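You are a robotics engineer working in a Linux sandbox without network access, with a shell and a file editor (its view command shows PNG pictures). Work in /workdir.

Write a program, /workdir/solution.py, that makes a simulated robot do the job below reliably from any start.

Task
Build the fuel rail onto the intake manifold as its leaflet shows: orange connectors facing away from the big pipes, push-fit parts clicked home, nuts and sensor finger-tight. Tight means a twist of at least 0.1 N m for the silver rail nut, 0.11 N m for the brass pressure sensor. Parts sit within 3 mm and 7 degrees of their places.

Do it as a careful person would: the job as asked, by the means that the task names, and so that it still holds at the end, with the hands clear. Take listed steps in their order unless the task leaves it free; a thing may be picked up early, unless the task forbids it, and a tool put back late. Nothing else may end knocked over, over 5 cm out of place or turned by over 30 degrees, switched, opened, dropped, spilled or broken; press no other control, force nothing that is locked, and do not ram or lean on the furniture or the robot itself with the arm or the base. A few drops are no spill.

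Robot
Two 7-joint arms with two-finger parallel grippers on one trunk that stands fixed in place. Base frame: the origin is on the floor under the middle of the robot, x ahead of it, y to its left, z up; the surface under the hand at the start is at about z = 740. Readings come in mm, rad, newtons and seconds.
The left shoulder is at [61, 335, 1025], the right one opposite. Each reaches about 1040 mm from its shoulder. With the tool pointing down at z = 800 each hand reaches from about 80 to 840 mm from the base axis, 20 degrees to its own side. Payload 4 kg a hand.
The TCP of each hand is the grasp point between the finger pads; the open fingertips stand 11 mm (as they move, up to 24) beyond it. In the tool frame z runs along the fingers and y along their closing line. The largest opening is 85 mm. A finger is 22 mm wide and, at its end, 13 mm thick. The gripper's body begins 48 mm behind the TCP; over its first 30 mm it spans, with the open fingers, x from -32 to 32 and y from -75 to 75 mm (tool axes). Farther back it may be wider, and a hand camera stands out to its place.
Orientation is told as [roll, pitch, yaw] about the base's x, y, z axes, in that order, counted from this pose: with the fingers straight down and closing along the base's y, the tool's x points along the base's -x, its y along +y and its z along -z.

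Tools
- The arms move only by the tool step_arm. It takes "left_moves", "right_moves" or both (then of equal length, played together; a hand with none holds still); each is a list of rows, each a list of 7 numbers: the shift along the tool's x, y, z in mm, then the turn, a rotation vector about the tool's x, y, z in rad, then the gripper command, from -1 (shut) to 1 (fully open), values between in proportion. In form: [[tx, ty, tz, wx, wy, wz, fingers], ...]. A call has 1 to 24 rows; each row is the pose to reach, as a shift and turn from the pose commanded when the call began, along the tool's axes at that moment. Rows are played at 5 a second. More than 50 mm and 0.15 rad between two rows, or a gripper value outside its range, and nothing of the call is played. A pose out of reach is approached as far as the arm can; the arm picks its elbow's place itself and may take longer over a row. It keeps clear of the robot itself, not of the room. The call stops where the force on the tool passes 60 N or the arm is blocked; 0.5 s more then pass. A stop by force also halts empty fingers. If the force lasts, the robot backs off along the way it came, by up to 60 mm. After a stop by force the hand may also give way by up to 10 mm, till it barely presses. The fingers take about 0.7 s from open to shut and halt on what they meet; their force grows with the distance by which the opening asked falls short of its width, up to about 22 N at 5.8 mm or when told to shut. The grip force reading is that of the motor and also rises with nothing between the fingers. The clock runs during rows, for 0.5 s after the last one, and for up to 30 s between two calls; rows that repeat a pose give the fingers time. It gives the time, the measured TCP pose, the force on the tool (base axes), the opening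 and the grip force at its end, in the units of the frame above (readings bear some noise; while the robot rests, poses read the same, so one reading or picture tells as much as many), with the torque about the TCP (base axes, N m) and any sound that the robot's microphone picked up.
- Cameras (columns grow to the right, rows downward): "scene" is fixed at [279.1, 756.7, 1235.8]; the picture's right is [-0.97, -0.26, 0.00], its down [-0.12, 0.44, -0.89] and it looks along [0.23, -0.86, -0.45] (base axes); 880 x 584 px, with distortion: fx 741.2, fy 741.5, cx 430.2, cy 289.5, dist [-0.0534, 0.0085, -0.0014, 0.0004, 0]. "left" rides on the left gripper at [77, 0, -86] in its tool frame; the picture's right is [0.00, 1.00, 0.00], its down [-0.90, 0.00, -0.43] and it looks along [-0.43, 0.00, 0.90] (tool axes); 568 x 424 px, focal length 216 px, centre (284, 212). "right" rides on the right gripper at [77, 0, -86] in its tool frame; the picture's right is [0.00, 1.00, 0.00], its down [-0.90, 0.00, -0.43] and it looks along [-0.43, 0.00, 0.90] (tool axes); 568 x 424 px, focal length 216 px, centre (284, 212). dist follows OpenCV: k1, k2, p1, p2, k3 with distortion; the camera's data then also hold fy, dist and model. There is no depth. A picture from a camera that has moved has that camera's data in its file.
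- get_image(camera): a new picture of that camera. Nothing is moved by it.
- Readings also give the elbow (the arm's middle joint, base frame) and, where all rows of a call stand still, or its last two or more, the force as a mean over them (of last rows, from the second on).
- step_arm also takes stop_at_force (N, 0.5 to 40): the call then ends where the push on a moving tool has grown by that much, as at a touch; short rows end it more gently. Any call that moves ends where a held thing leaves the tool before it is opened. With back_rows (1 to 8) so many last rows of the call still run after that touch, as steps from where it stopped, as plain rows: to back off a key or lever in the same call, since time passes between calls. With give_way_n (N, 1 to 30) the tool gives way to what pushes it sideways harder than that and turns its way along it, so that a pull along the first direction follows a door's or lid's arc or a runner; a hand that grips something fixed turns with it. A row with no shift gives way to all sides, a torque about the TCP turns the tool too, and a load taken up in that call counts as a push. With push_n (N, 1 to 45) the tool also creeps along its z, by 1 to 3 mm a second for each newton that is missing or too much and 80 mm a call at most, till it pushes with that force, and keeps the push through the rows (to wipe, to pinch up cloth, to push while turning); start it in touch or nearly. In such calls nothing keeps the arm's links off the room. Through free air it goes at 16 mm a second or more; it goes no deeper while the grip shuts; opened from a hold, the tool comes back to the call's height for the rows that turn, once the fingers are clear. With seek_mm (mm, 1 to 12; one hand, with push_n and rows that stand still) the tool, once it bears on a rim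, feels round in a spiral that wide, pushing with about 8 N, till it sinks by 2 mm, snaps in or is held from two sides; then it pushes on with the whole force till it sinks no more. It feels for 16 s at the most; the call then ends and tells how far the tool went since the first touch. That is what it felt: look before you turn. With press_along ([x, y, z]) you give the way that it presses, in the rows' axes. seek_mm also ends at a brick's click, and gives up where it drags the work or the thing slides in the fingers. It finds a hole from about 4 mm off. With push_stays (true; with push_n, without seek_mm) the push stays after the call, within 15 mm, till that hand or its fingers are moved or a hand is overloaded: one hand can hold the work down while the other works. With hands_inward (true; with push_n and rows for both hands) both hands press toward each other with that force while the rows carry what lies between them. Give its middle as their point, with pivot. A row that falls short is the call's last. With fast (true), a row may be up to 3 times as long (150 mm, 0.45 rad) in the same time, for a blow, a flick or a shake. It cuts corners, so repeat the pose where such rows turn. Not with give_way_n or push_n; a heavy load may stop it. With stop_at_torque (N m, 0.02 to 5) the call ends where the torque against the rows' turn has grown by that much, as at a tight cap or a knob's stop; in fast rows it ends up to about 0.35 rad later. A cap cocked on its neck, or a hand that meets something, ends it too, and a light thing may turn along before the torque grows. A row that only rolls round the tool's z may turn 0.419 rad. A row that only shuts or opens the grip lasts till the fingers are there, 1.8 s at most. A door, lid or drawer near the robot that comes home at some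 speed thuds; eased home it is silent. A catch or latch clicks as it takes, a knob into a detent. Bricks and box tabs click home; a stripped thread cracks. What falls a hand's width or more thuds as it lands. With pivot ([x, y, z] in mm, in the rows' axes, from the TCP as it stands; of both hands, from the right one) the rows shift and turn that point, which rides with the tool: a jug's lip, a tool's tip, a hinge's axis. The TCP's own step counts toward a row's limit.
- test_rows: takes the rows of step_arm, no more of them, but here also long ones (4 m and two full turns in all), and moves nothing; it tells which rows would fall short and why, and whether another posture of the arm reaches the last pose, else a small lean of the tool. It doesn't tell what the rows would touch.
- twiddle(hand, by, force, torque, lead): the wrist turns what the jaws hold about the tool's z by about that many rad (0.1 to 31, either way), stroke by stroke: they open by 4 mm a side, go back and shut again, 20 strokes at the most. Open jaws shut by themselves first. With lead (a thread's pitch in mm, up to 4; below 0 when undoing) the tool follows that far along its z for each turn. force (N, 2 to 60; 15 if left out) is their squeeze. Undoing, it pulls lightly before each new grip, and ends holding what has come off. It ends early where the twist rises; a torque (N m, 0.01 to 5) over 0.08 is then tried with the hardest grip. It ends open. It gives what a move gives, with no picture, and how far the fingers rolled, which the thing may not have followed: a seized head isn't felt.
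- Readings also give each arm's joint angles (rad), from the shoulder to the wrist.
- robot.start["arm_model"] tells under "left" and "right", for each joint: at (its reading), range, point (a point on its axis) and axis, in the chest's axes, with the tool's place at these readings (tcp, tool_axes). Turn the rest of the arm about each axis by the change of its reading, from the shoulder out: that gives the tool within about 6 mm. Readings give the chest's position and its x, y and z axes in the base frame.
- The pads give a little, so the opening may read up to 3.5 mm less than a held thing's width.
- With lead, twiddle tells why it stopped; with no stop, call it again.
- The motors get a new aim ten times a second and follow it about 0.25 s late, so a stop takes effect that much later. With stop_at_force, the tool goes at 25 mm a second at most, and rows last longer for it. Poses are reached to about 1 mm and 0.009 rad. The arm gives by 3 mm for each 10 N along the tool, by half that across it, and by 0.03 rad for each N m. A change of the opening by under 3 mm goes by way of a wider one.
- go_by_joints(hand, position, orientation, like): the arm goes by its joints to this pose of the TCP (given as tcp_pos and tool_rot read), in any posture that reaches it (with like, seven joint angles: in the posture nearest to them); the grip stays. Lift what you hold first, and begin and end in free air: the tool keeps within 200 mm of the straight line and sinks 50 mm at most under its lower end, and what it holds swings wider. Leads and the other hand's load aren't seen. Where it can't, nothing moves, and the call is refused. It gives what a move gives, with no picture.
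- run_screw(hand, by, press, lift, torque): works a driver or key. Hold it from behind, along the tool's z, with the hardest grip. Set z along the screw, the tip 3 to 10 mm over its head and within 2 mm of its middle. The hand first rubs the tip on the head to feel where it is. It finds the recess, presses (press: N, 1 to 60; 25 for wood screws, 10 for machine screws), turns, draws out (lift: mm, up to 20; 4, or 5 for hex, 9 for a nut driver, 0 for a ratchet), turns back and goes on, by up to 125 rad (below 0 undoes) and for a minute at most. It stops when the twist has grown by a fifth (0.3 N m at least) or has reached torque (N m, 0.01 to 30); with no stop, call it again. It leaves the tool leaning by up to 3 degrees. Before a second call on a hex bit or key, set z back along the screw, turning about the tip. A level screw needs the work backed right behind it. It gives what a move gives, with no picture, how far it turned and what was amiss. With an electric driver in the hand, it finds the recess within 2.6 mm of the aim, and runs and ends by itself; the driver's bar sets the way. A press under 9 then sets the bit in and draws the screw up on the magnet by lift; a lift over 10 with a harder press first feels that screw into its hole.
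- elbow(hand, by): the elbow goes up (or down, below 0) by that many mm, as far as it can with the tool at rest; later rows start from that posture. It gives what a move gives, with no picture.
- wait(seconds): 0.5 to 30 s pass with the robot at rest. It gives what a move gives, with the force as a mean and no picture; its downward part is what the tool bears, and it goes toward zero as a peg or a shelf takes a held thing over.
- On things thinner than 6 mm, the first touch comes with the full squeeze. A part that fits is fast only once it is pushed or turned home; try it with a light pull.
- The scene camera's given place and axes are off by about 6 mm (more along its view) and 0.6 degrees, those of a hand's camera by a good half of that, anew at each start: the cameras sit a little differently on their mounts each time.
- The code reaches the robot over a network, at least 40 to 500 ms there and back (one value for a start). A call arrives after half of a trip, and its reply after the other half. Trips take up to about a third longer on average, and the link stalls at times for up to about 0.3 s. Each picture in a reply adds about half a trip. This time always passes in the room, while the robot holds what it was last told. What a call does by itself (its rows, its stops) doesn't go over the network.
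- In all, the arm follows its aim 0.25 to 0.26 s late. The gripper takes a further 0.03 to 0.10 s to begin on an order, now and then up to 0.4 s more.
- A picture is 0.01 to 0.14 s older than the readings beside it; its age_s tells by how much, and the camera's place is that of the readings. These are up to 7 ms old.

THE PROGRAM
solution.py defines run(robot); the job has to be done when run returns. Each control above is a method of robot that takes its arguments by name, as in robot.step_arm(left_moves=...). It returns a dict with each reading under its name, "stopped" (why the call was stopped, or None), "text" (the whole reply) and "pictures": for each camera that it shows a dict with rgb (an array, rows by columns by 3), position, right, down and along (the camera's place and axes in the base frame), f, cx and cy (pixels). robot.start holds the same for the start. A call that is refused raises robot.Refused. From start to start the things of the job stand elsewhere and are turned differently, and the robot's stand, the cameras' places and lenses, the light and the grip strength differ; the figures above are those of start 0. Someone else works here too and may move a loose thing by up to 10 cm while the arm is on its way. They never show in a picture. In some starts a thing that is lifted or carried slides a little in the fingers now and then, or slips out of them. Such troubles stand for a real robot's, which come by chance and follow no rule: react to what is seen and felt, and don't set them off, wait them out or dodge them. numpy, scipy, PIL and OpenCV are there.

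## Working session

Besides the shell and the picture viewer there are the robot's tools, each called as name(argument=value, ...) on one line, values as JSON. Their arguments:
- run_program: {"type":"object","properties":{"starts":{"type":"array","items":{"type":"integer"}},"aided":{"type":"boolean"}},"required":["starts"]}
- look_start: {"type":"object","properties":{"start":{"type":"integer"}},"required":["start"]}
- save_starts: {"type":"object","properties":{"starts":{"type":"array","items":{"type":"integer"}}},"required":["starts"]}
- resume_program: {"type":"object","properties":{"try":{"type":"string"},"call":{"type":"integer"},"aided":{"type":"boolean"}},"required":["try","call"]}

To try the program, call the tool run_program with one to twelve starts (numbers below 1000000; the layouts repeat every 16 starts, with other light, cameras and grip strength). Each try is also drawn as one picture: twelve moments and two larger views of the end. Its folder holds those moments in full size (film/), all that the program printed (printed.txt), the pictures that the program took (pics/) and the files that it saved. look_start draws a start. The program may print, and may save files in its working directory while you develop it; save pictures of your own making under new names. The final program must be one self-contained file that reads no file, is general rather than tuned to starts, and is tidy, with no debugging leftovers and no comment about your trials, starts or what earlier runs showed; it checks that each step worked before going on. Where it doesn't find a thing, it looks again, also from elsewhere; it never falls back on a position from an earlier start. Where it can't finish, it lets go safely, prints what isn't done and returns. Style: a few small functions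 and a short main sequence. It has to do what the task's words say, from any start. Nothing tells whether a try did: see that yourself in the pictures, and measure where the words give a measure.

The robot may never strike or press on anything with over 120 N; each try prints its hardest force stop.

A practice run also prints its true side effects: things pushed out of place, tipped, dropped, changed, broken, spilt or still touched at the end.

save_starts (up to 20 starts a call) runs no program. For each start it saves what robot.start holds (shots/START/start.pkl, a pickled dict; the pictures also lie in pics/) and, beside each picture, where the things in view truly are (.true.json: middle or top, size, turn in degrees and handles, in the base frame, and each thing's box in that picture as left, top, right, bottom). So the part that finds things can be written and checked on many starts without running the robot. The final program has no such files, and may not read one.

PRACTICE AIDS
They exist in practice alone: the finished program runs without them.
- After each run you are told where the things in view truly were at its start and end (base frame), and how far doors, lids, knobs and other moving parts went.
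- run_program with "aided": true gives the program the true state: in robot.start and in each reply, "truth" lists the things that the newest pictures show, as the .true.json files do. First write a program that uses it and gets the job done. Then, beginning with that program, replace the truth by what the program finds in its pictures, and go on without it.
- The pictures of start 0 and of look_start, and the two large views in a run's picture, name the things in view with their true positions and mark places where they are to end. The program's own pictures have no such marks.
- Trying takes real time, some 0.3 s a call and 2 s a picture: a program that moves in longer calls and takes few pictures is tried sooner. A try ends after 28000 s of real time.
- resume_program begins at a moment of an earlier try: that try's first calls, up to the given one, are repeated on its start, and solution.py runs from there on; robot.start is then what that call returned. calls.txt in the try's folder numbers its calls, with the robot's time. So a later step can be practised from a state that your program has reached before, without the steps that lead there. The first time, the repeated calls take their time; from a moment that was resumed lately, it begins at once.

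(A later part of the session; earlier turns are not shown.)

```bash
cd /workdir; ls; wc -l src/*.py
```

```text
dev
dump.py
final.sh
lg.sh
mk.sh
mon.txt
pics
runs
shots
show.py
sm.sh
solution.py
src
src_v1
src_v2
src_v3
src_v4
src_v5
src_v5a
src_v6
src_v7
src_v8
start0
  206 src/a_geometry.py
  120 src/b_models.py
  172 src/c_vision.py
  142 src/d_parts.py
   14 src/dev_log.py
  178 src/e_arm.py
  125 src/f_plan.py
  265 src/g_bench.py
  354 src/h_job.py
 1576 total
```

```bash
cd /workdir; cat src/a_geometry.py src/b_models.py
```

```text
"""Builds the fuel rail onto the intake manifold, as its leaflet shows.

Lengths are in mm, angles in rad, and a pose is a 4 x 4 matrix in the base frame. Every thing is a
list of rods and boxes, which serves to find it in the hand cameras and to keep the hands off it.
"""
from collections import namedtuple
from contextlib import suppress
from functools import cache
from itertools import product

import cv2
import numpy as np
from numpy import pi
from numpy.linalg import inv, norm
from scipy.optimize import least_squares
from scipy.spatial.transform import Rotation


class Trouble(Exception):
    """A step did not work out."""


class OutOfReach(Trouble):
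    """An arm fell short of its goal."""


# ---------------------------------------------------------------- poses and solids

Piece = namedtuple("Piece", "pose half is_round bore colour has_edges", defaults=[True])


def frame(at=(0, 0, 0), turn=(0, 0, 0)):
    pose = np.eye(4)
    pose[:3, :3], pose[:3, 3] = Rotation.from_rotvec(turn).as_matrix(), at
    return pose


def frames(axes, angles):
    """Poses at the origin, one for each row of Euler angles."""
    poses = np.tile(np.eye(4), (len(angles), 1, 1))
    poses[:, :3, :3] = Rotation.from_euler(axes, angles).as_matrix()
    return poses


def apply(pose, points):
    return np.asarray(points, float) @ pose[:3, :3].T + pose[:3, 3]


def raised(pose, by):
    return frame((0, 0, by)) @ pose


def rotvec(pose):
    return Rotation.from_matrix(pose[:3, :3]).as_rotvec()


def apart(first, second):
    return norm(first[:3, 3] - second[:3, 3])


def tilt(pose):
    return np.arccos(np.clip(pose[..., 2, 2], -1, 1))


def wrap(angle):
    return (angle + pi) % (2 * pi) - pi


def rod(colour, radius, low, high, x=0, y=0, bore=0):
    half = np.array([radius, radius, (high - low) / 2])
    return Piece(frame((x, y, (low + high) / 2)), half, True, bore, colour)


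def box(colour, at, size, turn=(0, 0, 0)):
    return Piece(frame(at, turn), np.array(size) / 2, False, 0, colour)


def block(x0, x1, y0, y1, top):
    return box("", ((x0 + x1) / 2, (y0 + y1) / 2, top / 2), (x1 - x0, y1 - y0, top))


def placed(model, pose):
    return [piece._replace(pose=pose @ piece.pose) for piece in model]


def distances(points, pieces):
    """How far each piece is from each point; below 0 where the point is inside."""
    poses, half, is_round = (np.array([piece[k] for piece in pieces]) for k in range(3))
    local = (np.reshape(points, (1, -1, 3)) - poses[:, None, :3, 3]) @ poses[:, :3, :3]
    x, y, z = (abs(local[..., k]) - half[:, k, None] for k in range(3))
    x[is_round], y[is_round] = np.hypot(local[is_round, :, 0], local[is_round, :, 1]) - half[is_round, :1], -1e3
    return np.sqrt(x.clip(0) ** 2 + y.clip(0) ** 2 + z.clip(0) ** 2) + np.maximum(np.maximum(x, y), z).clip(None, 0)


def near(points, pieces, reach):
    """The pieces within reach of any of the points."""
    return [piece for piece, gap in zip(pieces, distances(points, pieces).min(1)) if gap < reach] if pieces else []


def clearance(points, pieces):
    """The least distance between the points and the pieces, or 30 if it is more."""
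    return distances(points, pieces).min(initial=30) if pieces else 30


def corners(piece):
    return apply(piece.pose, np.array(list(product((-1, 1), repeat=3))) * piece.half)


def crossing(starts, rays, piece):
    """At what multiples of the rays they enter and leave the piece."""
    start, ray, half = apply(inv(piece.pose), starts), rays @ piece.pose[:3, :3] + 1e-9, piece.half - 0.15
    ends = np.stack([(-half - start) / ray, (half - start) / ray])
    enter, leave = ends.min(0).max(-1), ends.max(0).min(-1)
    if piece.is_round:
        span = (ray[..., :2] ** 2).sum(-1)
        nearest = -(start * ray)[..., :2].sum(-1) / span
        chord = np.sqrt((nearest ** 2 - ((start[..., :2] ** 2).sum(-1) - half[0] ** 2) / span).clip(0))
        enter, leave = np.maximum(enter, nearest - chord), np.minimum(leave, nearest + chord)
    return enter, leave


def hidden(points, eye, pieces):
    """Which points have a piece between them and the eye."""
    hit = np.zeros(len(points), bool)
    for piece in pieces:
        enter, leave = crossing(points, eye - points, piece)
        hit |= np.maximum(enter, 0) < np.minimum(leave, 1)
    return hit


class Relief:
    """How high the solids stand over each mm of the bench, once grown by each of some margins."""

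    def __init__(self, solids, level, margins):
        self.corner, self.size = np.array([50, -700]), np.array([900, 1400])
        heights = np.zeros(self.size, np.float32)
        for piece in solids:
            cells = (corners(piece)[:, :2] - self.corner).round().astype(int).clip(0, self.size - 1)
            (x0, y0), (x1, y1) = cells.min(0), cells.max(0)
            feet = np.mgrid[x0:x1 + 1, y0:y1 + 1, :1].reshape(3, -1).T + (*self.corner, 0)
            enter, leave = crossing(feet, np.array([0, 0, 1]), piece)
            patch = heights[x0:x1 + 1, y0:y1 + 1]
            patch[:] = np.maximum(patch, (leave * (enter < leave)).reshape(patch.shape))
        discs = (np.uint8(np.hypot(*np.mgrid[-r:r + 1, -r:r + 1]) < r + 0.4) for r in margins)
        grown = [cv2.dilate(heights, disc).ravel() + r for disc, r in zip(discs, margins)]
        self.heights = np.maximum(grown, np.float32(level + 0.7))

    def lack(self, points):
        """For each margin, how far each point would have to rise to keep it."""
        x, y = ((points[:, k] - (self.corner[k] - 0.5)).astype(int) for k in (0, 1))
        return self.heights.take(x * self.size[1] + y, 1, mode="clip") - points[:, 2]


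def skin(pieces, gap):
    """Points all over the pieces, about `gap` apart; each with its normal and its piece's number."""
    def spread(low, high):
        return np.linspace(low, high, int((high - low) / gap) + 2)

    found = []
    for number, piece in enumerate(pieces):
        x, y, z = piece.half
        if piece.is_round:
            circles = [(x, h, 0) for h in spread(-z, z)]
            circles += [(r, s * z, s) for r in spread(piece.bore, x)[:-1] for s in (-1, 1)]
            faces = [(r * np.cos(a), r * np.sin(a), h, np.cos(a) * (not s), np.sin(a) * (not s), s)
                     for r, h, s in circles for a in spread(-pi * r, pi * r)[1:] / max(r, 1)]
        else:
            faces = [(*point, *(np.eye(3)[k] * np.sign(point[k])))
                     for point in product(spread(-x, x), spread(-y, y), spread(-z, z))
                     for k in range(3) if abs(point[k]) == piece.half[k]]
        faces = np.array(faces)
        found.append(np.c_[apply(piece.pose, faces[:, :3]), faces[:, 3:] @ piece.pose[:3, :3].T, [number] * len(faces)])
    found = np.vstack(found)
    return found[distances(found[:, :3], pieces).min(0) > -0.1]


def line(start, end):
    """Points along an edge, each with the edge's direction."""
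    length = norm(end - start)
    count = int(np.clip(length / 2.3, 2, 40))
    points = start + np.outer((np.arange(count) + 0.5) / count, end - start)
    return np.c_[points, np.tile((end - start) / length, (count, 1))]


def ring(radius, height):
    angle = np.linspace(0, 2 * pi, int(np.clip(radius * 4, 4, 36)), endpoint=False)
    c, s = np.cos(angle), np.sin(angle)
    return np.c_[radius * c, radius * s, height + 0 * c, -s, c, 0 * c]


def outline(piece, eye):
    """The edges of a piece as they would show from the eye."""
    radius, _, half = piece.half
    if piece.is_round:
        x, y, _ = apply(inv(piece.pose), eye)
        edges = [ring(r, z) for r in (radius, piece.bore) if r for z in (-half, half)]
        for angle in np.arctan2(y, x) + np.arccos(min(1, radius / np.hypot(x, y))) * np.array([-1, 1]):
            top = np.array([radius * np.cos(angle), radius * np.sin(angle), half])
            edges.append(line(top * [1, 1, -1], top))
    else:
        edges = [line(np.roll([-1, a, b], k) * piece.half, np.roll([1, a, b], k) * piece.half)
                 for k, a, b in product(range(3), (-1, 1), (-1, 1))]
    edges = np.vstack(edges)
    return np.c_[apply(piece.pose, edges[:, :3]), edges[:, 3:] @ piece.pose[:3, :3].T]


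# ---------------------------------------------------------------- the things

# The manifold's and the rail's x runs along them, their y towards the big pipes.
BOSSES, STUDS, NIPPLES, PORTS, STUD_Y = (-144, -48, 48, 144), (-96, 96), (-152, 152), (-40, 35), 34
MANIFOLD = [box("silver", (0, 26, 4), (368, 88, 8)),
            *(rod("silver", 14, 8, 28, x, bore=9.7) for x in BOSSES),
            *(rod("silver", 22, 8, 52, x, 42, bore=18) for x in BOSSES),
            *(rod("silver", 9.5, 8, 65, x, STUD_Y) for x in STUDS),
            *(rod("silver", 4, 65, 125, x, STUD_Y) for x in STUDS)]
RAIL = [*placed([rod("silver", 10, -167, 167)], frame(turn=(0, pi / 2, 0))),
        *(rod("silver", 10.7, -22, -6, x) for x in BOSSES),
        *(rod("silver", 10, 5, 20, x, bore=5.6) for x in PORTS),
        *(rod("silver", 3.9, 8, 30, x) for x in NIPPLES),
        *(box("silver", (x, 23, 8), (22, 46, 3.4)) for x in STUDS),
        *(rod("silver", 4.5, 9.5, 9.8, x, STUD_Y) for x in STUDS)]
# The bench's frame lies on its top, under the rack, with x towards the wall.
RACK_HOLES, RACK_TOP = (-85.2, -25.3, 27.8, 77.8, 127.8, 177.8), 27
RACK = [rod("silver", 5.5, RACK_TOP - 0.1, RACK_TOP, 0, y) for y in RACK_HOLES]
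# Rack, rail stand, ledge and leaflets; then the stations to the left and right, and their small kit.
FIXTURES = [block(-14, 14, -111, 201, RACK_TOP), block(178, 202, -167, 173, 4),
            *(rod("", 6, 4, 24, 190, y) for y in (-141, 147)), *(rod("", 4, 4, 40, 210, y) for y in (-93, 99)),
            *(block(202, 218, y - 10, y + 10, 4) for y in (-93, 99)),
            block(285, 400, -700, 700, 81), box("", (420, 0, 220), (100, 1400, 400), (0, 0.4, 0)),
            block(-80, -49, 368, 600, 45), rod("", 55, 0, 55, 100, 450),
            block(88, 211, -280, -252, 35), rod("", 7, 35, 85, 110, -266), rod("", 10, 35, 132, 187, -266),
            block(66, 237, -520, -318, 10), block(78, 230, -500, -337, 79), block(137, 163, -337, -316, 36),
            block(100, 235, -480, -370, 210)]
KIT = [rod("", 23, 0, 14, 89, 305), rod("", 13, 0, 17, 0, 308), rod("", 6, 0, 20, -66, 308),
       *(rod("", 14, 0, 44, 2, y) for y in (-267, -320, -374)),
       *(rod("", 7, 0, 12, -74, y) for y in (-266, -312, -359))]

# A small part's z runs from its foot to its top, as it sits when fitted.
PARTS = {
    "spacer": [rod("brown", 9, 0, 40, bore=4.7)],
    "grommet": [rod("black", 8.75, 0, 15, bore=5.3)],
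    "injector": [box("orange", (0, -13.1, 49.8), (12.3, 17.4, 9.6), (-0.44, 0, 0)), rod("silver", 4.75, 0, 22),
                 rod("silver", 8.5, 22, 38), rod("black", 8.5, 38, 60), rod("black", 5, 60, 76),
                 rod("green", 6, 69.5, 72.5), box("black", (0, -21, 53.5), (9.4, 0.4, 6), (-0.44, 0, 0))],
    "nut": [rod("silver", 7, 2, 11, bore=4), rod("silver", 8.5, 0, 2)],
    "damper": [rod("red", 15, 12.5, 29), rod("red", 17, 20.5, 23.5), rod("silver", 4.7, 0, 9.3),
               rod("red", 9, 10, 32)._replace(has_edges=False), rod("red", 3, 9.3, 33)._replace(has_edges=False)],
    "sensor": [rod("brass", 12, 9, 20), rod("brass", 4.7, 0, 9), rod("black", 9, 20, 32),
               rod("black", 7, 32, 41, bore=5)],
    "cap": [rod("yellow", 8, 16, 18), rod("yellow", 6.5, 0, 16, bore=4)]}
MODELS = {"manifold": MANIFOLD, "rail": RAIL, **PARTS}
# The slants at which a part comes to rest, and the patches that give it away: colour, radius, height.
RESTS = {"spacer": (0, pi / 2), "grommet": (0, pi / 2), "injector": (0, pi / 2), "nut": (0, pi, 1.7),
         "damper": (0, pi, 1.4), "sensor": (0, pi, 1.75), "cap": (0, pi, 1.5)}
PATCHES = {"spacer": [("brown", 9, 30), ("brown", 9, 12)], "grommet": [("black", 9, 10)], "nut": [("silver", 7, 8)],
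           "injector": [("orange", 6, 11), ("orange", 6, 53)], "damper": [("red", 15, 20)],
           "sensor": [("brass", 11, 16), ("black", 8, 32)], "cap": [("yellow", 8, 12)]}
# Ranges of hue (degrees), saturation and value, once the picture is balanced on the blue mat.
COLOURS = {"brown": (5, 25, 0.35, 1, 25, 200), "red": (-12, 7, 0.38, 1, 60, 255),
           "orange": (14, 30, 0.45, 1, 95, 255), "brass": (35, 50, 0.32, 1, 40, 255),
           "yellow": (50, 66, 0.36, 1, 70, 255), "green": (125, 165, 0.4, 1, 40, 255),
           "black": (-180, 180, 0, 1, 0, 92), "silver": (-180, 180, 0, 0.17, 85, 255)}


def grip(height, width, depth=5, x=0, turn=(0, 0, 0), spins=()):
    """A round stretch for the pads: its frame, its width, and how far the tips reach past it."""
    return frame((x, 0, height), turn), width, depth, spins


def endwise(length):
    return grip(length / 2, length, turn=(pi / 2, 0, 0), spins=(0, pi))


# The best grips come first. Beyond the first FIRM ones, the part would swing if it were turned up.
FIRM = 3
GRIPS = {"spacer": [grip(28, 18), grip(18, 18), endwise(40)], "grommet": [grip(13.5, 18), grip(9, 18), endwise(15)],
         "cap": [grip(16, 16), endwise(18)], "nut": [grip(8.5, 15), endwise(11)], "damper": [grip(21, 34), endwise(33)],
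         "sensor": [grip(16, 25), grip(28, 18), endwise(41)],
         "injector": [grip(50, 17, spins=(-pi / 2, pi / 2)), grip(30, 17), endwise(76), grip(73, 12), grip(9, 10)],
         "rail": [grip(0, 20, 10, -2, (0, pi / 2, 0)), *(grip(16, 20, x=x) for x in PORTS)]}

# The leaflet's steps in order. For each kind: its seats on the manifold, how far above its seat it first
# meets its mate, below what height it has surely gone in, by how much it is lowered a row, and what holds it.
Step = namedtuple("Step", "seats entry inside pace fastening")
STEPS = {"spacer": Step([(x, STUD_Y, 65) for x in STUDS], 61, 4, 2.5, "weight"),
         "grommet": Step([(x, 0, 21) for x in BOSSES], 7, 3, 1.5, "weight"),
         "injector": Step([(x, 0, 14) for x in BOSSES], 22, 10, 1.5, "click"),
         "rail": Step([(0, 0, 100.5)], 21, 3, 0.8, "weight"),
         "nut": Step([(x, STUD_Y, 109.5) for x in STUDS], 17, 13, 1.5, "thread"),
         "damper": Step([(PORTS[0], 0, 111.5)], 9, 5, 1.5, "click"),
         "sensor": Step([(PORTS[1], 0, 111)], 10, 6.5, 1.5, "thread"),
         "cap": Step([(x, 0, 114.5) for x in NIPPLES], 17, 8, 1.5, "click")}
KEYED, PITCH, TIGHT = ("injector", "rail"), 1.25, 0.18


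@cache
def body(kind):
    """Points all over a thing, in its own frame."""
    return skin(MODELS[kind], 3 if kind in PARTS else 6)[:, :3]


def middle(kind, pose):
    return apply(pose, (0, 0, (body(kind)[:, 2].min() + body(kind)[:, 2].max()) / 2))


CAMERA = (77, 0, -86)


@cache
def hand_model(width):
    """The hand in its tool frame: pads, fingers, knuckles, outer links, the fingers' ribs, body, wrist and camera."""
    tip, side = fingertip(width), width / 2
    pair = [((0, side + 3.5, tip - 19), (22, 7, 38)), ((0, side + 6.5, tip - 24), (21, 13, 38)),
            ((0, side + 14, tip - 52), (38, 32, 30)), ((0, 52, -70), (34, 48, 72)),
            ((0, side + 16, 2.3 * tip - 56), (10, 10, 16)), ((0, side + 29, 2.3 * tip - 70), (10, 18, 20))]
    return [*(box("black", np.multiply(at, (1, s, 1)), size) for at, size in pair for s in (-1, 1)),
            box("black", (0, 0, -70), (60, 80, 50)), box("black", (-42, 0, -100), (26, 36, 44)),
            rod("black", 47, -340, -95), box("black", (72, 0, -147), (80, 48, 134)),
            box("black", (55, 0, -155), (60, 92, 34))]


def fingertip(width):
    """How far the fingertips stand beyond the TCP at this opening."""
    return 24 - 0.93 * (57 - np.sqrt(57 ** 2 - (width / 2 - 5) ** 2))
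```

```bash
cd /workdir; cat src/c_vision.py src/d_parts.py
```

```text
# ---------------------------------------------------------------- pictures and edges

class View:
    """A hand camera's picture with the place it was taken from."""

    def __init__(self, picture, mount, hand):
        self.told = frame(picture["position"])
        self.told[:3, :3] = np.transpose([picture[key] for key in ("right", "down", "along")])
        self.focal, self.centre = picture["f"], np.array([picture["cx"], picture["cy"]]) - 0.5
        self.rgb, self.hand = picture["rgb"], hand
        self.toned = 16 * np.sqrt(self.rgb.astype(np.float32))
        self.colours = colour_shares(self.rgb)
        self.remount(mount)
        self.clear = np.zeros(self.rgb.shape[:2], np.uint8)
        self.clear[2:-50, 2:-2] = 1
        for piece in hand[:8]:
            pixels = self.project(corners(piece._replace(half=piece.half + 0.6)))
            cv2.fillConvexPoly(self.clear, cv2.convexHull(pixels.round().astype(np.int32)), 0)

    def remount(self, mount):
        self.pose = self.told @ mount
        self.eye = self.pose[:3, 3]

    def project(self, points):
        local = (points - self.eye.astype(points.dtype)) @ self.pose[:3, :3].astype(points.dtype)
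        return local[..., :2] / np.maximum(local[..., 2:], 5) * self.focal + self.centre.astype(points.dtype)


def colour_shares(rgb):
    """For each named colour, a picture of how well each pixel matches it, from 0 to 255."""
    pixels = rgb.astype(np.float32)
    red, green, blue = cv2.split(pixels)
    mat = pixels[(blue > 1.35 * red) & (blue > 1.12 * green) & (blue > 90)]
    if len(mat) > 2000:
        pixels *= np.float32([96, 122, 154] / np.median(mat, 0))
    hue, saturation, value = cv2.split(cv2.cvtColor(pixels, cv2.COLOR_RGB2HSV))
    value, shares = np.minimum(value, 255), {}
    for name, (h0, h1, s0, s1, v0, v1) in COLOURS.items():
        off = [(abs((hue - (h0 + h1) / 2 + 180) % 360 - 180) - (h1 - h0) / 2) / 6,
               (s0 - saturation) / 0.08, (saturation - s1) / 0.08, (v0 - value) / 25, (value - v1) / 25]
        shares[name] = (255 * np.clip(1 - np.max(off, 0), 0, 1)).astype(np.uint8)
    return shares


def sample(image, pixels):
    """The image's values at a two-dimensional array of pixels; 0 outside it."""
    return cv2.remap(image, pixels.astype(np.float32), None, cv2.INTER_LINEAR)


def match(view, edges, reach):
    """For each model edge point, the picture's edge within reach: pixel, normal and strength."""
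    pixel = view.project(edges[:, :3])
    along = view.project(edges[:, :3] + 0.1 * edges[:, 3:]) - pixel
    normal = along[:, ::-1] * [1, -1] / (norm(along, axis=1)[:, None] + 1e-9)
    steps = np.arange(-reach - 1, reach + 1.01, 0.5)
    profile = sample(view.toned, pixel[:, None] + steps[:, None] * normal[:, None])
    slope, steps = norm(profile[:, 2:] - profile[:, :-2], axis=2), steps[2:-2]
    left, middle, right = slope[:, :-2], slope[:, 1:-1], slope[:, 2:]
    peak = middle * (middle >= left) * (middle >= right)
    best = np.arange(len(pixel)), (np.sqrt(peak) * np.exp(-0.7 * (steps / reach) ** 2)).argmax(1)
    offset = steps[best[1]] + 0.25 * np.clip(((right - left) / (2 * middle - left - right + 1e-6))[best], -1, 1)
    return pixel + offset[:, None] * normal, normal, np.clip((peak[best] - 4) / 20, 0, 1)


def sightings(model, pose, views, reach, others=()):
    """Per view: the model's visible edge points, in its own frame, and their matches."""
    pieces, found = placed(model, pose), []
    for view in views:
        edges = np.vstack([outline(piece, view.eye) for piece in pieces if piece.has_edges])
        edges = edges[sample(view.clear, view.project(edges[None, :, :3]))[0] > 0]
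        edges = edges[~hidden(edges[:, :3], view.eye, [*pieces, *others])]
        if len(edges) > 5:
            found.append((view, apply(inv(pose), edges[:, :3]), *match(view, edges, reach)))
    return found


def misses(found, pose):
    """By how many pixels the model at this pose misses each matched edge."""
    return np.concatenate([((view.project(apply(pose, points)) - pixel) * normal).sum(1)
                           for view, points, pixel, normal, _ in found])


def refine(model, pose, views, doubt, about=None, others=(), reaches=(4, 3, 2, 1.5)):
    """Fits a pose to the pictures' edges; returns it with the share of edges that agree.

    `doubt` is how far it may be off, in shifts along and turns round the axes of the pose `about`."""
    def moved(x):
        return about @ frame(*np.reshape(x * doubt, (2, 3))) @ inv(about) @ pose

    x, about = np.zeros(6), pose if about is None else about
    for reach in reaches:
        found = sightings(model, moved(x), views, reach, others)
        if not found:
            return pose, 0
        strength, miss = np.concatenate([f[-1] for f in found]), misses(found, moved(x))
        slopes = np.transpose([misses(found, moved(x + e)) - miss for e in 1e-3 * np.eye(6)]) / 1e-3
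        step = np.zeros(6)
        for _ in range(8):
            weighted = slopes.T * strength / (1 + ((miss + slopes @ step) / (0.3 * reach)) ** 2)
            step = -np.linalg.solve(weighted @ slopes + np.eye(6), weighted @ miss + x)
        x = x + step
    return moved(x), strength @ (abs(miss + slopes @ step) < 0.8) / (len(miss) + 8)


# ---------------------------------------------------------------- things known by their holes

def floor_plan(bench, height):
    """A grid of points over the work top, 1 mm apart, at this height."""
    x, y = np.mgrid[-170:300, -400:400]
    return np.float32(np.dstack([x, y, np.full(x.shape, height)]) + bench[:3, 3])


def hole_map(views, plan, radius):
    """How much each point of the plan looks like a dark hole in a bright face."""
    total = count = 0
    for view in views:
        pixels = view.project(plan)
        light, seen = np.log(sample(view.toned.mean(2), pixels) + 10), sample(view.clear, pixels)
        for angle in np.arange(12) * pi / 6:
            outer, inner = (cv2.warpAffine(light, np.c_[np.eye(2), r * np.array([np.cos(angle), np.sin(angle)])],
                                           light.shape[::-1]) for r in (radius + 2, radius - 2))
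            total = total + np.clip((outer - inner) / 0.15, -1, 1) * seen / 12
        count = count + seen
    return cv2.GaussianBlur(total / np.maximum(count, 1).astype(np.float32), (0, 0), 1)


def peaks(heat, plan, least):
    """The points of the plan where the heat peaks, hottest first."""
    tops = (heat == cv2.dilate(heat, np.ones((9, 9)))) & (heat > least)
    return plan[tops][np.argsort(-heat[tops])].astype(float)


def find_by_holes(groups, views, bench, height, slack=3, yaws=np.arange(-pi, pi, 0.008)):
    """The level pose that best explains groups of holes, each (height, radius, places); and its score."""
    plan = floor_plan(bench, height)
    heats = [hole_map(views, floor_plan(bench, height + top), radius) for top, radius, _ in groups]
    turns = Rotation.from_euler("z", yaws[:, None]).as_matrix()[:, :2, :2]
    origins = np.vstack([peaks(heat, plan, 0.3)[:40, None, :2] - turns @ place
                         for heat, (_, _, places) in zip(heats, groups) for place in places])
    if not len(origins):
        return bench, 0
    score = np.mean([sample(cv2.dilate(heat, np.ones((slack, slack))) + 0.1 * heat,
                            (origins + turns @ place - plan[0, 0, :2])[..., ::-1])
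                     for heat, (_, _, places) in zip(heats, groups) for place in places], 0)
    best = np.unravel_index(score.argmax(), score.shape)
    return frame((*origins[best], plan[0, 0, 2]), (0, 0, yaws[best[1]])), score[best]


def calibrate(views, bench):
    """From views of the rack: the camera's true seat on its mount, the bench's pose, and the share of the
    holes' edges that agree."""
    def settle(x):
        for view in views:
            view.remount(frame(x[:3], x[3:6]))
        return bench @ frame(x[6:9], (0, 0, x[9]))

    plan, found = floor_plan(bench, RACK_TOP), []
    for view in views:
        spots = peaks(hole_map([view], plan, 5.5), plan, 0.55)
        for hole in np.array([(0, y, RACK_TOP) for y in RACK_HOLES]):
            gaps = norm(apply(bench, hole) - spots, axis=1)
            if gaps.min(initial=99) < 20:
                found.append((view, np.array([hole, hole]), view.project(spots[gaps.argmin()]), np.eye(2), np.ones(2)))
    x, doubt = np.zeros(10), np.array([4, 4, 6, 0.007, 0.007, 0.007, 20, 20, 3, 0.1])
    for scale, reach in ((5, 0), (1.5, 2.5), (0.7, 2), (0.7, 1.5), (0.7, 0)):
        if len(found) < 3:
            return np.eye(4), bench, 0
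        strength = np.concatenate([f[-1] for f in found])
        x = least_squares(lambda x: np.r_[strength * scale * np.arctan(misses(found, settle(x)) / scale), x / doubt], x,
                          x_scale=doubt).x
        found = sightings(RACK, settle(x), views, reach) if reach else found
    return frame(x[:3], x[3:6]), settle(x), strength @ (abs(misses(found, settle(x))) < 0.8) / len(strength)
# ---------------------------------------------------------------- finding the small parts

DICE = np.random.default_rng(0)
DIRECTIONS = Rotation.random(200, DICE).apply([0, 0, 1])
CONNECTOR = np.array([point for point in skin(PARTS["injector"], 1.5) if point[6] == 0])


class Likeness:
    """Tells how well the colours in pictures fit a kind of part at given poses."""

    def __init__(self, kind):
        model, self.groups = PARTS[kind], []
        points, grown = DICE.permutation(skin(model, 1.2)), [piece._replace(half=piece.half + 1.4) for piece in model]
        colours = np.array([model[int(number)].colour for number in points[:, 6]])
        shares = {name: np.mean(colours == name) ** 0.4 for name in sorted(set(colours))}
        for name, share in shares.items():
            share /= sum(shares.values())
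            on, normal = np.hsplit(points[colours == name][:int(200 * share), :6], 2)
            around = on + 2.2 * normal
            shown = np.array([(normal @ way).clip(0) * ~hidden(on + 0.1 * normal, 1e4 * way, model)
                              for way in DIRECTIONS])
            beside = np.array([~hidden(around - 200 * way, 1e4 * way, grown) for way in DIRECTIONS])
            shown, beside = (seen / (seen.sum(1, keepdims=True) + 1) for seen in (shown, beside))
            weights, unseen = np.c_[shown, -0.6 * beside] * share / 255, share * (1 - shown.sum(1)) / 2
            self.groups.append((name, np.float32(np.vstack([on, around]).T), np.float32(weights), unseen))

    def __call__(self, poses, views):
        total = 0
        for view in views:
            seen, (column, row) = np.float32(inv(view.pose) @ poses), view.centre.tolist()
            way = (np.einsum("nij,ni->nj", seen[:, :3, :3], seen[:, :3, 3]) @ DIRECTIONS.T).argmin(1)
            for name, points, weights, unseen in self.groups:
                x, y, z = (seen[:, :3, :3] @ points + seen[:, :3, 3:]).transpose(1, 0, 2)
                pixels = np.stack([x / z * view.focal + column, y / z * view.focal + row], -1)
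                total += (sample(view.colours[name], pixels) * weights[way]).sum(1) + unseen[way]
        return total / len(views)


likeness = cache(Likeness)


def resting(kind, places, level):
    """Poses that touch the level, from rows of: x and y of the first piece, yaw, slant and roll."""
    poses = frames("ZYZ", places[:, 2:])
    poses[:, :2, 3] = places[:, :2] - poses[:, :2, :3] @ MODELS[kind][0].pose[:3, 3]
    poses[:, 2, 3] = level - (poses[:, 2, :3] @ body(kind).T).min(1) + 5 * (kind == "injector") * poses[:, 2, 2] ** 8
    return poses


def search(kind, spot, views, level):
    """Poses near the spot whose colours fit: the best at each slant of rest, and the best that lean on
    something. Each comes with whether it leans."""
    long, rests = kind == "injector", RESTS[kind]
    starts = np.array([(group, *spot[:2], yaw, slant, roll) for group, slant in enumerate([*rests, 0.6, 1.35, 1.8, 2.4])
                       for yaw in np.arange(0, 2 * pi, 0.4 if long else 0.8) for roll in (0, pi)[:1 + long]])
    group, x = starts[:, 0], starts[:, 1:]
    for size, kept in zip((1, 0.8, 0.7, 0.6, 0.5, 0.4, 0.3, 0.25, 0.2, 0.1), (8, 5, 3, 2, 2, 2, 1, 1, 1, 1)):
        steps = DICE.normal(0, size * np.array([5, 5, 0.3, 0.3, 0.5 * long]), (24, *x.shape))
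        steps *= DICE.random(steps.shape) < 0.7
        steps[0], steps[:, group < len(rests), 3:] = 0, 0
        fits = likeness(kind)(resting(kind, (x + steps).reshape(-1, 5), level), views).reshape(24, -1)
        x, fits = (x + steps)[fits.argmax(0), np.arange(len(x))], fits.max(0)
        order, least = np.argsort(-fits), fits.max() - 0.15 - 0.4 * size
        keep = [k for g in set(group) for k in order[group[order] == g][:kept] if fits[k] > least]
        x, fits, group = x[keep], fits[keep], group[keep]
        if fits.max() < 0.4 - 0.25 * size:
            return []
    return list(zip(resting(kind, x, level), group >= len(rests)))


def best_roll(pose, views):
    """An injector's pose, turned round its axis till the connector best covers what is orange."""
    poses, score = pose @ frames("z", np.arange(0, 2 * pi, 0.02)[:, None]), 0
    points, normals = (CONNECTOR[:, k:k + 3] @ poses[:, :3, :3].transpose(0, 2, 1) for k in (0, 3))
    points += pose[:3, 3]
    for view in views:
        pixels, rays = view.project(points), view.eye - points
        areas = (normals * rays).sum(2).clip(0) / norm(rays, axis=2) ** 3 * sample(view.clear, pixels)
        areas[areas > 0] *= ~hidden(points[areas > 0], view.eye, placed(PARTS["injector"][3:6], pose))
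        score += (areas * (sample(np.maximum(view.colours["orange"], view.colours["brown"]), pixels) - 127.0)).sum(1)
    return poses[np.argmax(score)]


def polish(kind, pose, views, others, doubt):
    """Refines a part's pose; returns it with how well both its edges and its colours fit."""
    def rolled(pose):
        return best_roll(pose, views) if kind == "injector" and tilt(pose) < 0.5 else pose

    about = frame(middle(kind, pose))
    pose, agreement = refine(PARTS[kind], rolled(pose), views, np.array(doubt), about, others, (2.5, 1.5, 1.5))
    pose = rolled(pose)
    if kind in ("spacer", "grommet") and pose[2, 2] < 0:
        pose = pose @ frame((0, 0, body(kind)[:, 2].max()), (pi, 0, 0))
    return pose, agreement * likeness(kind)(pose[None], views)[0].clip(0) ** 0.5


def fittest(found):
    """Of pairs of a pose and its fit, the best."""
    return max(found, key=lambda pair: pair[1])


def locate(kind, spot, views, others, level, is_thorough=False):
    """The best pose for a part of this kind at the spot, and its fit."""
    def judged(pose, leans):
        turn = 0.15 if leans or kind == "injector" else 0.003
        pose, fit = polish(kind, pose, views, others, (2, 2, 1 if turn > 0.1 else 0.4, turn, turn, 0.15))
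        points = apply(pose, body(kind)[body(kind)[:, 2] > 25 * (kind == "injector")])
        sunk, covered = -clearance(points, others), hidden(points, spot + (0, 0, 1000), others).mean()
        oddness = leans * (0.16 if abs(pose[2, 2]) > 0.97 else 0.06) + 0.04 * (tilt(pose) > 2.5)
        return pose, fit - oddness - 0.05 * max(sunk - 2, 0) - 0.3 * covered

    around = spot + 12 * np.array([(0, 0, 0), (1, 0, 0), (-1, 0, 0), (0, 1, 0), (0, -1, 0)])
    views = [view for view in views if sample(view.clear, view.project(around)[None]).all()]
    if not views:
        return frame(spot), 0
    views.sort(key=lambda view: norm(view.eye - spot) + 200 * hidden(spot[None], view.eye, others)[0])
    views, jolts = (views, 150) if is_thorough else (views[:4], 0)
    others = near([spot + share * (view.eye - spot) for view in views for share in (0, 0.2, 0.4)] + [spot], others, 50)
    upright = [(resting(kind, np.array([(*spot[:2], 0, 0, 0)]), level)[0], False)] * (kind != "injector")
    best = fittest([(frame(spot), 0), *(judged(*start) for start in upright + search(kind, spot, views, level))])
    for size in np.linspace(1, 0.2, jolts):
        if 0.15 < best[1] < 0.55:
            about = frame(middle(kind, best[0]))
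            pose = about @ frame(*DICE.normal(0, size * np.array([[2.5], [0.7]]), (2, 3))) @ inv(about) @ best[0]
            best = fittest([best, judged(raised(pose, level - apply(pose, body(kind))[:, 2].min()), True)])
    return best


def patches(kind, views, bench):
    """Spots where a telling colour of the part shows in about its size, the clearest first."""
    for colour, radius, height in PATCHES[kind]:
        plan, total, count = floor_plan(bench, height), 0, 1e-20
        for view in views:
            pixels = view.project(plan)
            weight = sample(view.clear, pixels) * (((plan - np.float32(view.eye))[..., :2] ** 2).sum(2) + 4e4) ** -2
            total, count = total + sample(view.colours[colour], pixels) * weight / 255, count + weight
        heat, wide = (cv2.GaussianBlur(total / count, (0, 0), k * radius) for k in (0.7, 1.6))
        if kind == "nut":
            heat += 0.6 * hole_map(views, floor_plan(bench, 11), 4)
        yield from peaks(heat - 0.8 * wide, plan, 0.1 if colour in ("black", "silver") else 0.04)
```

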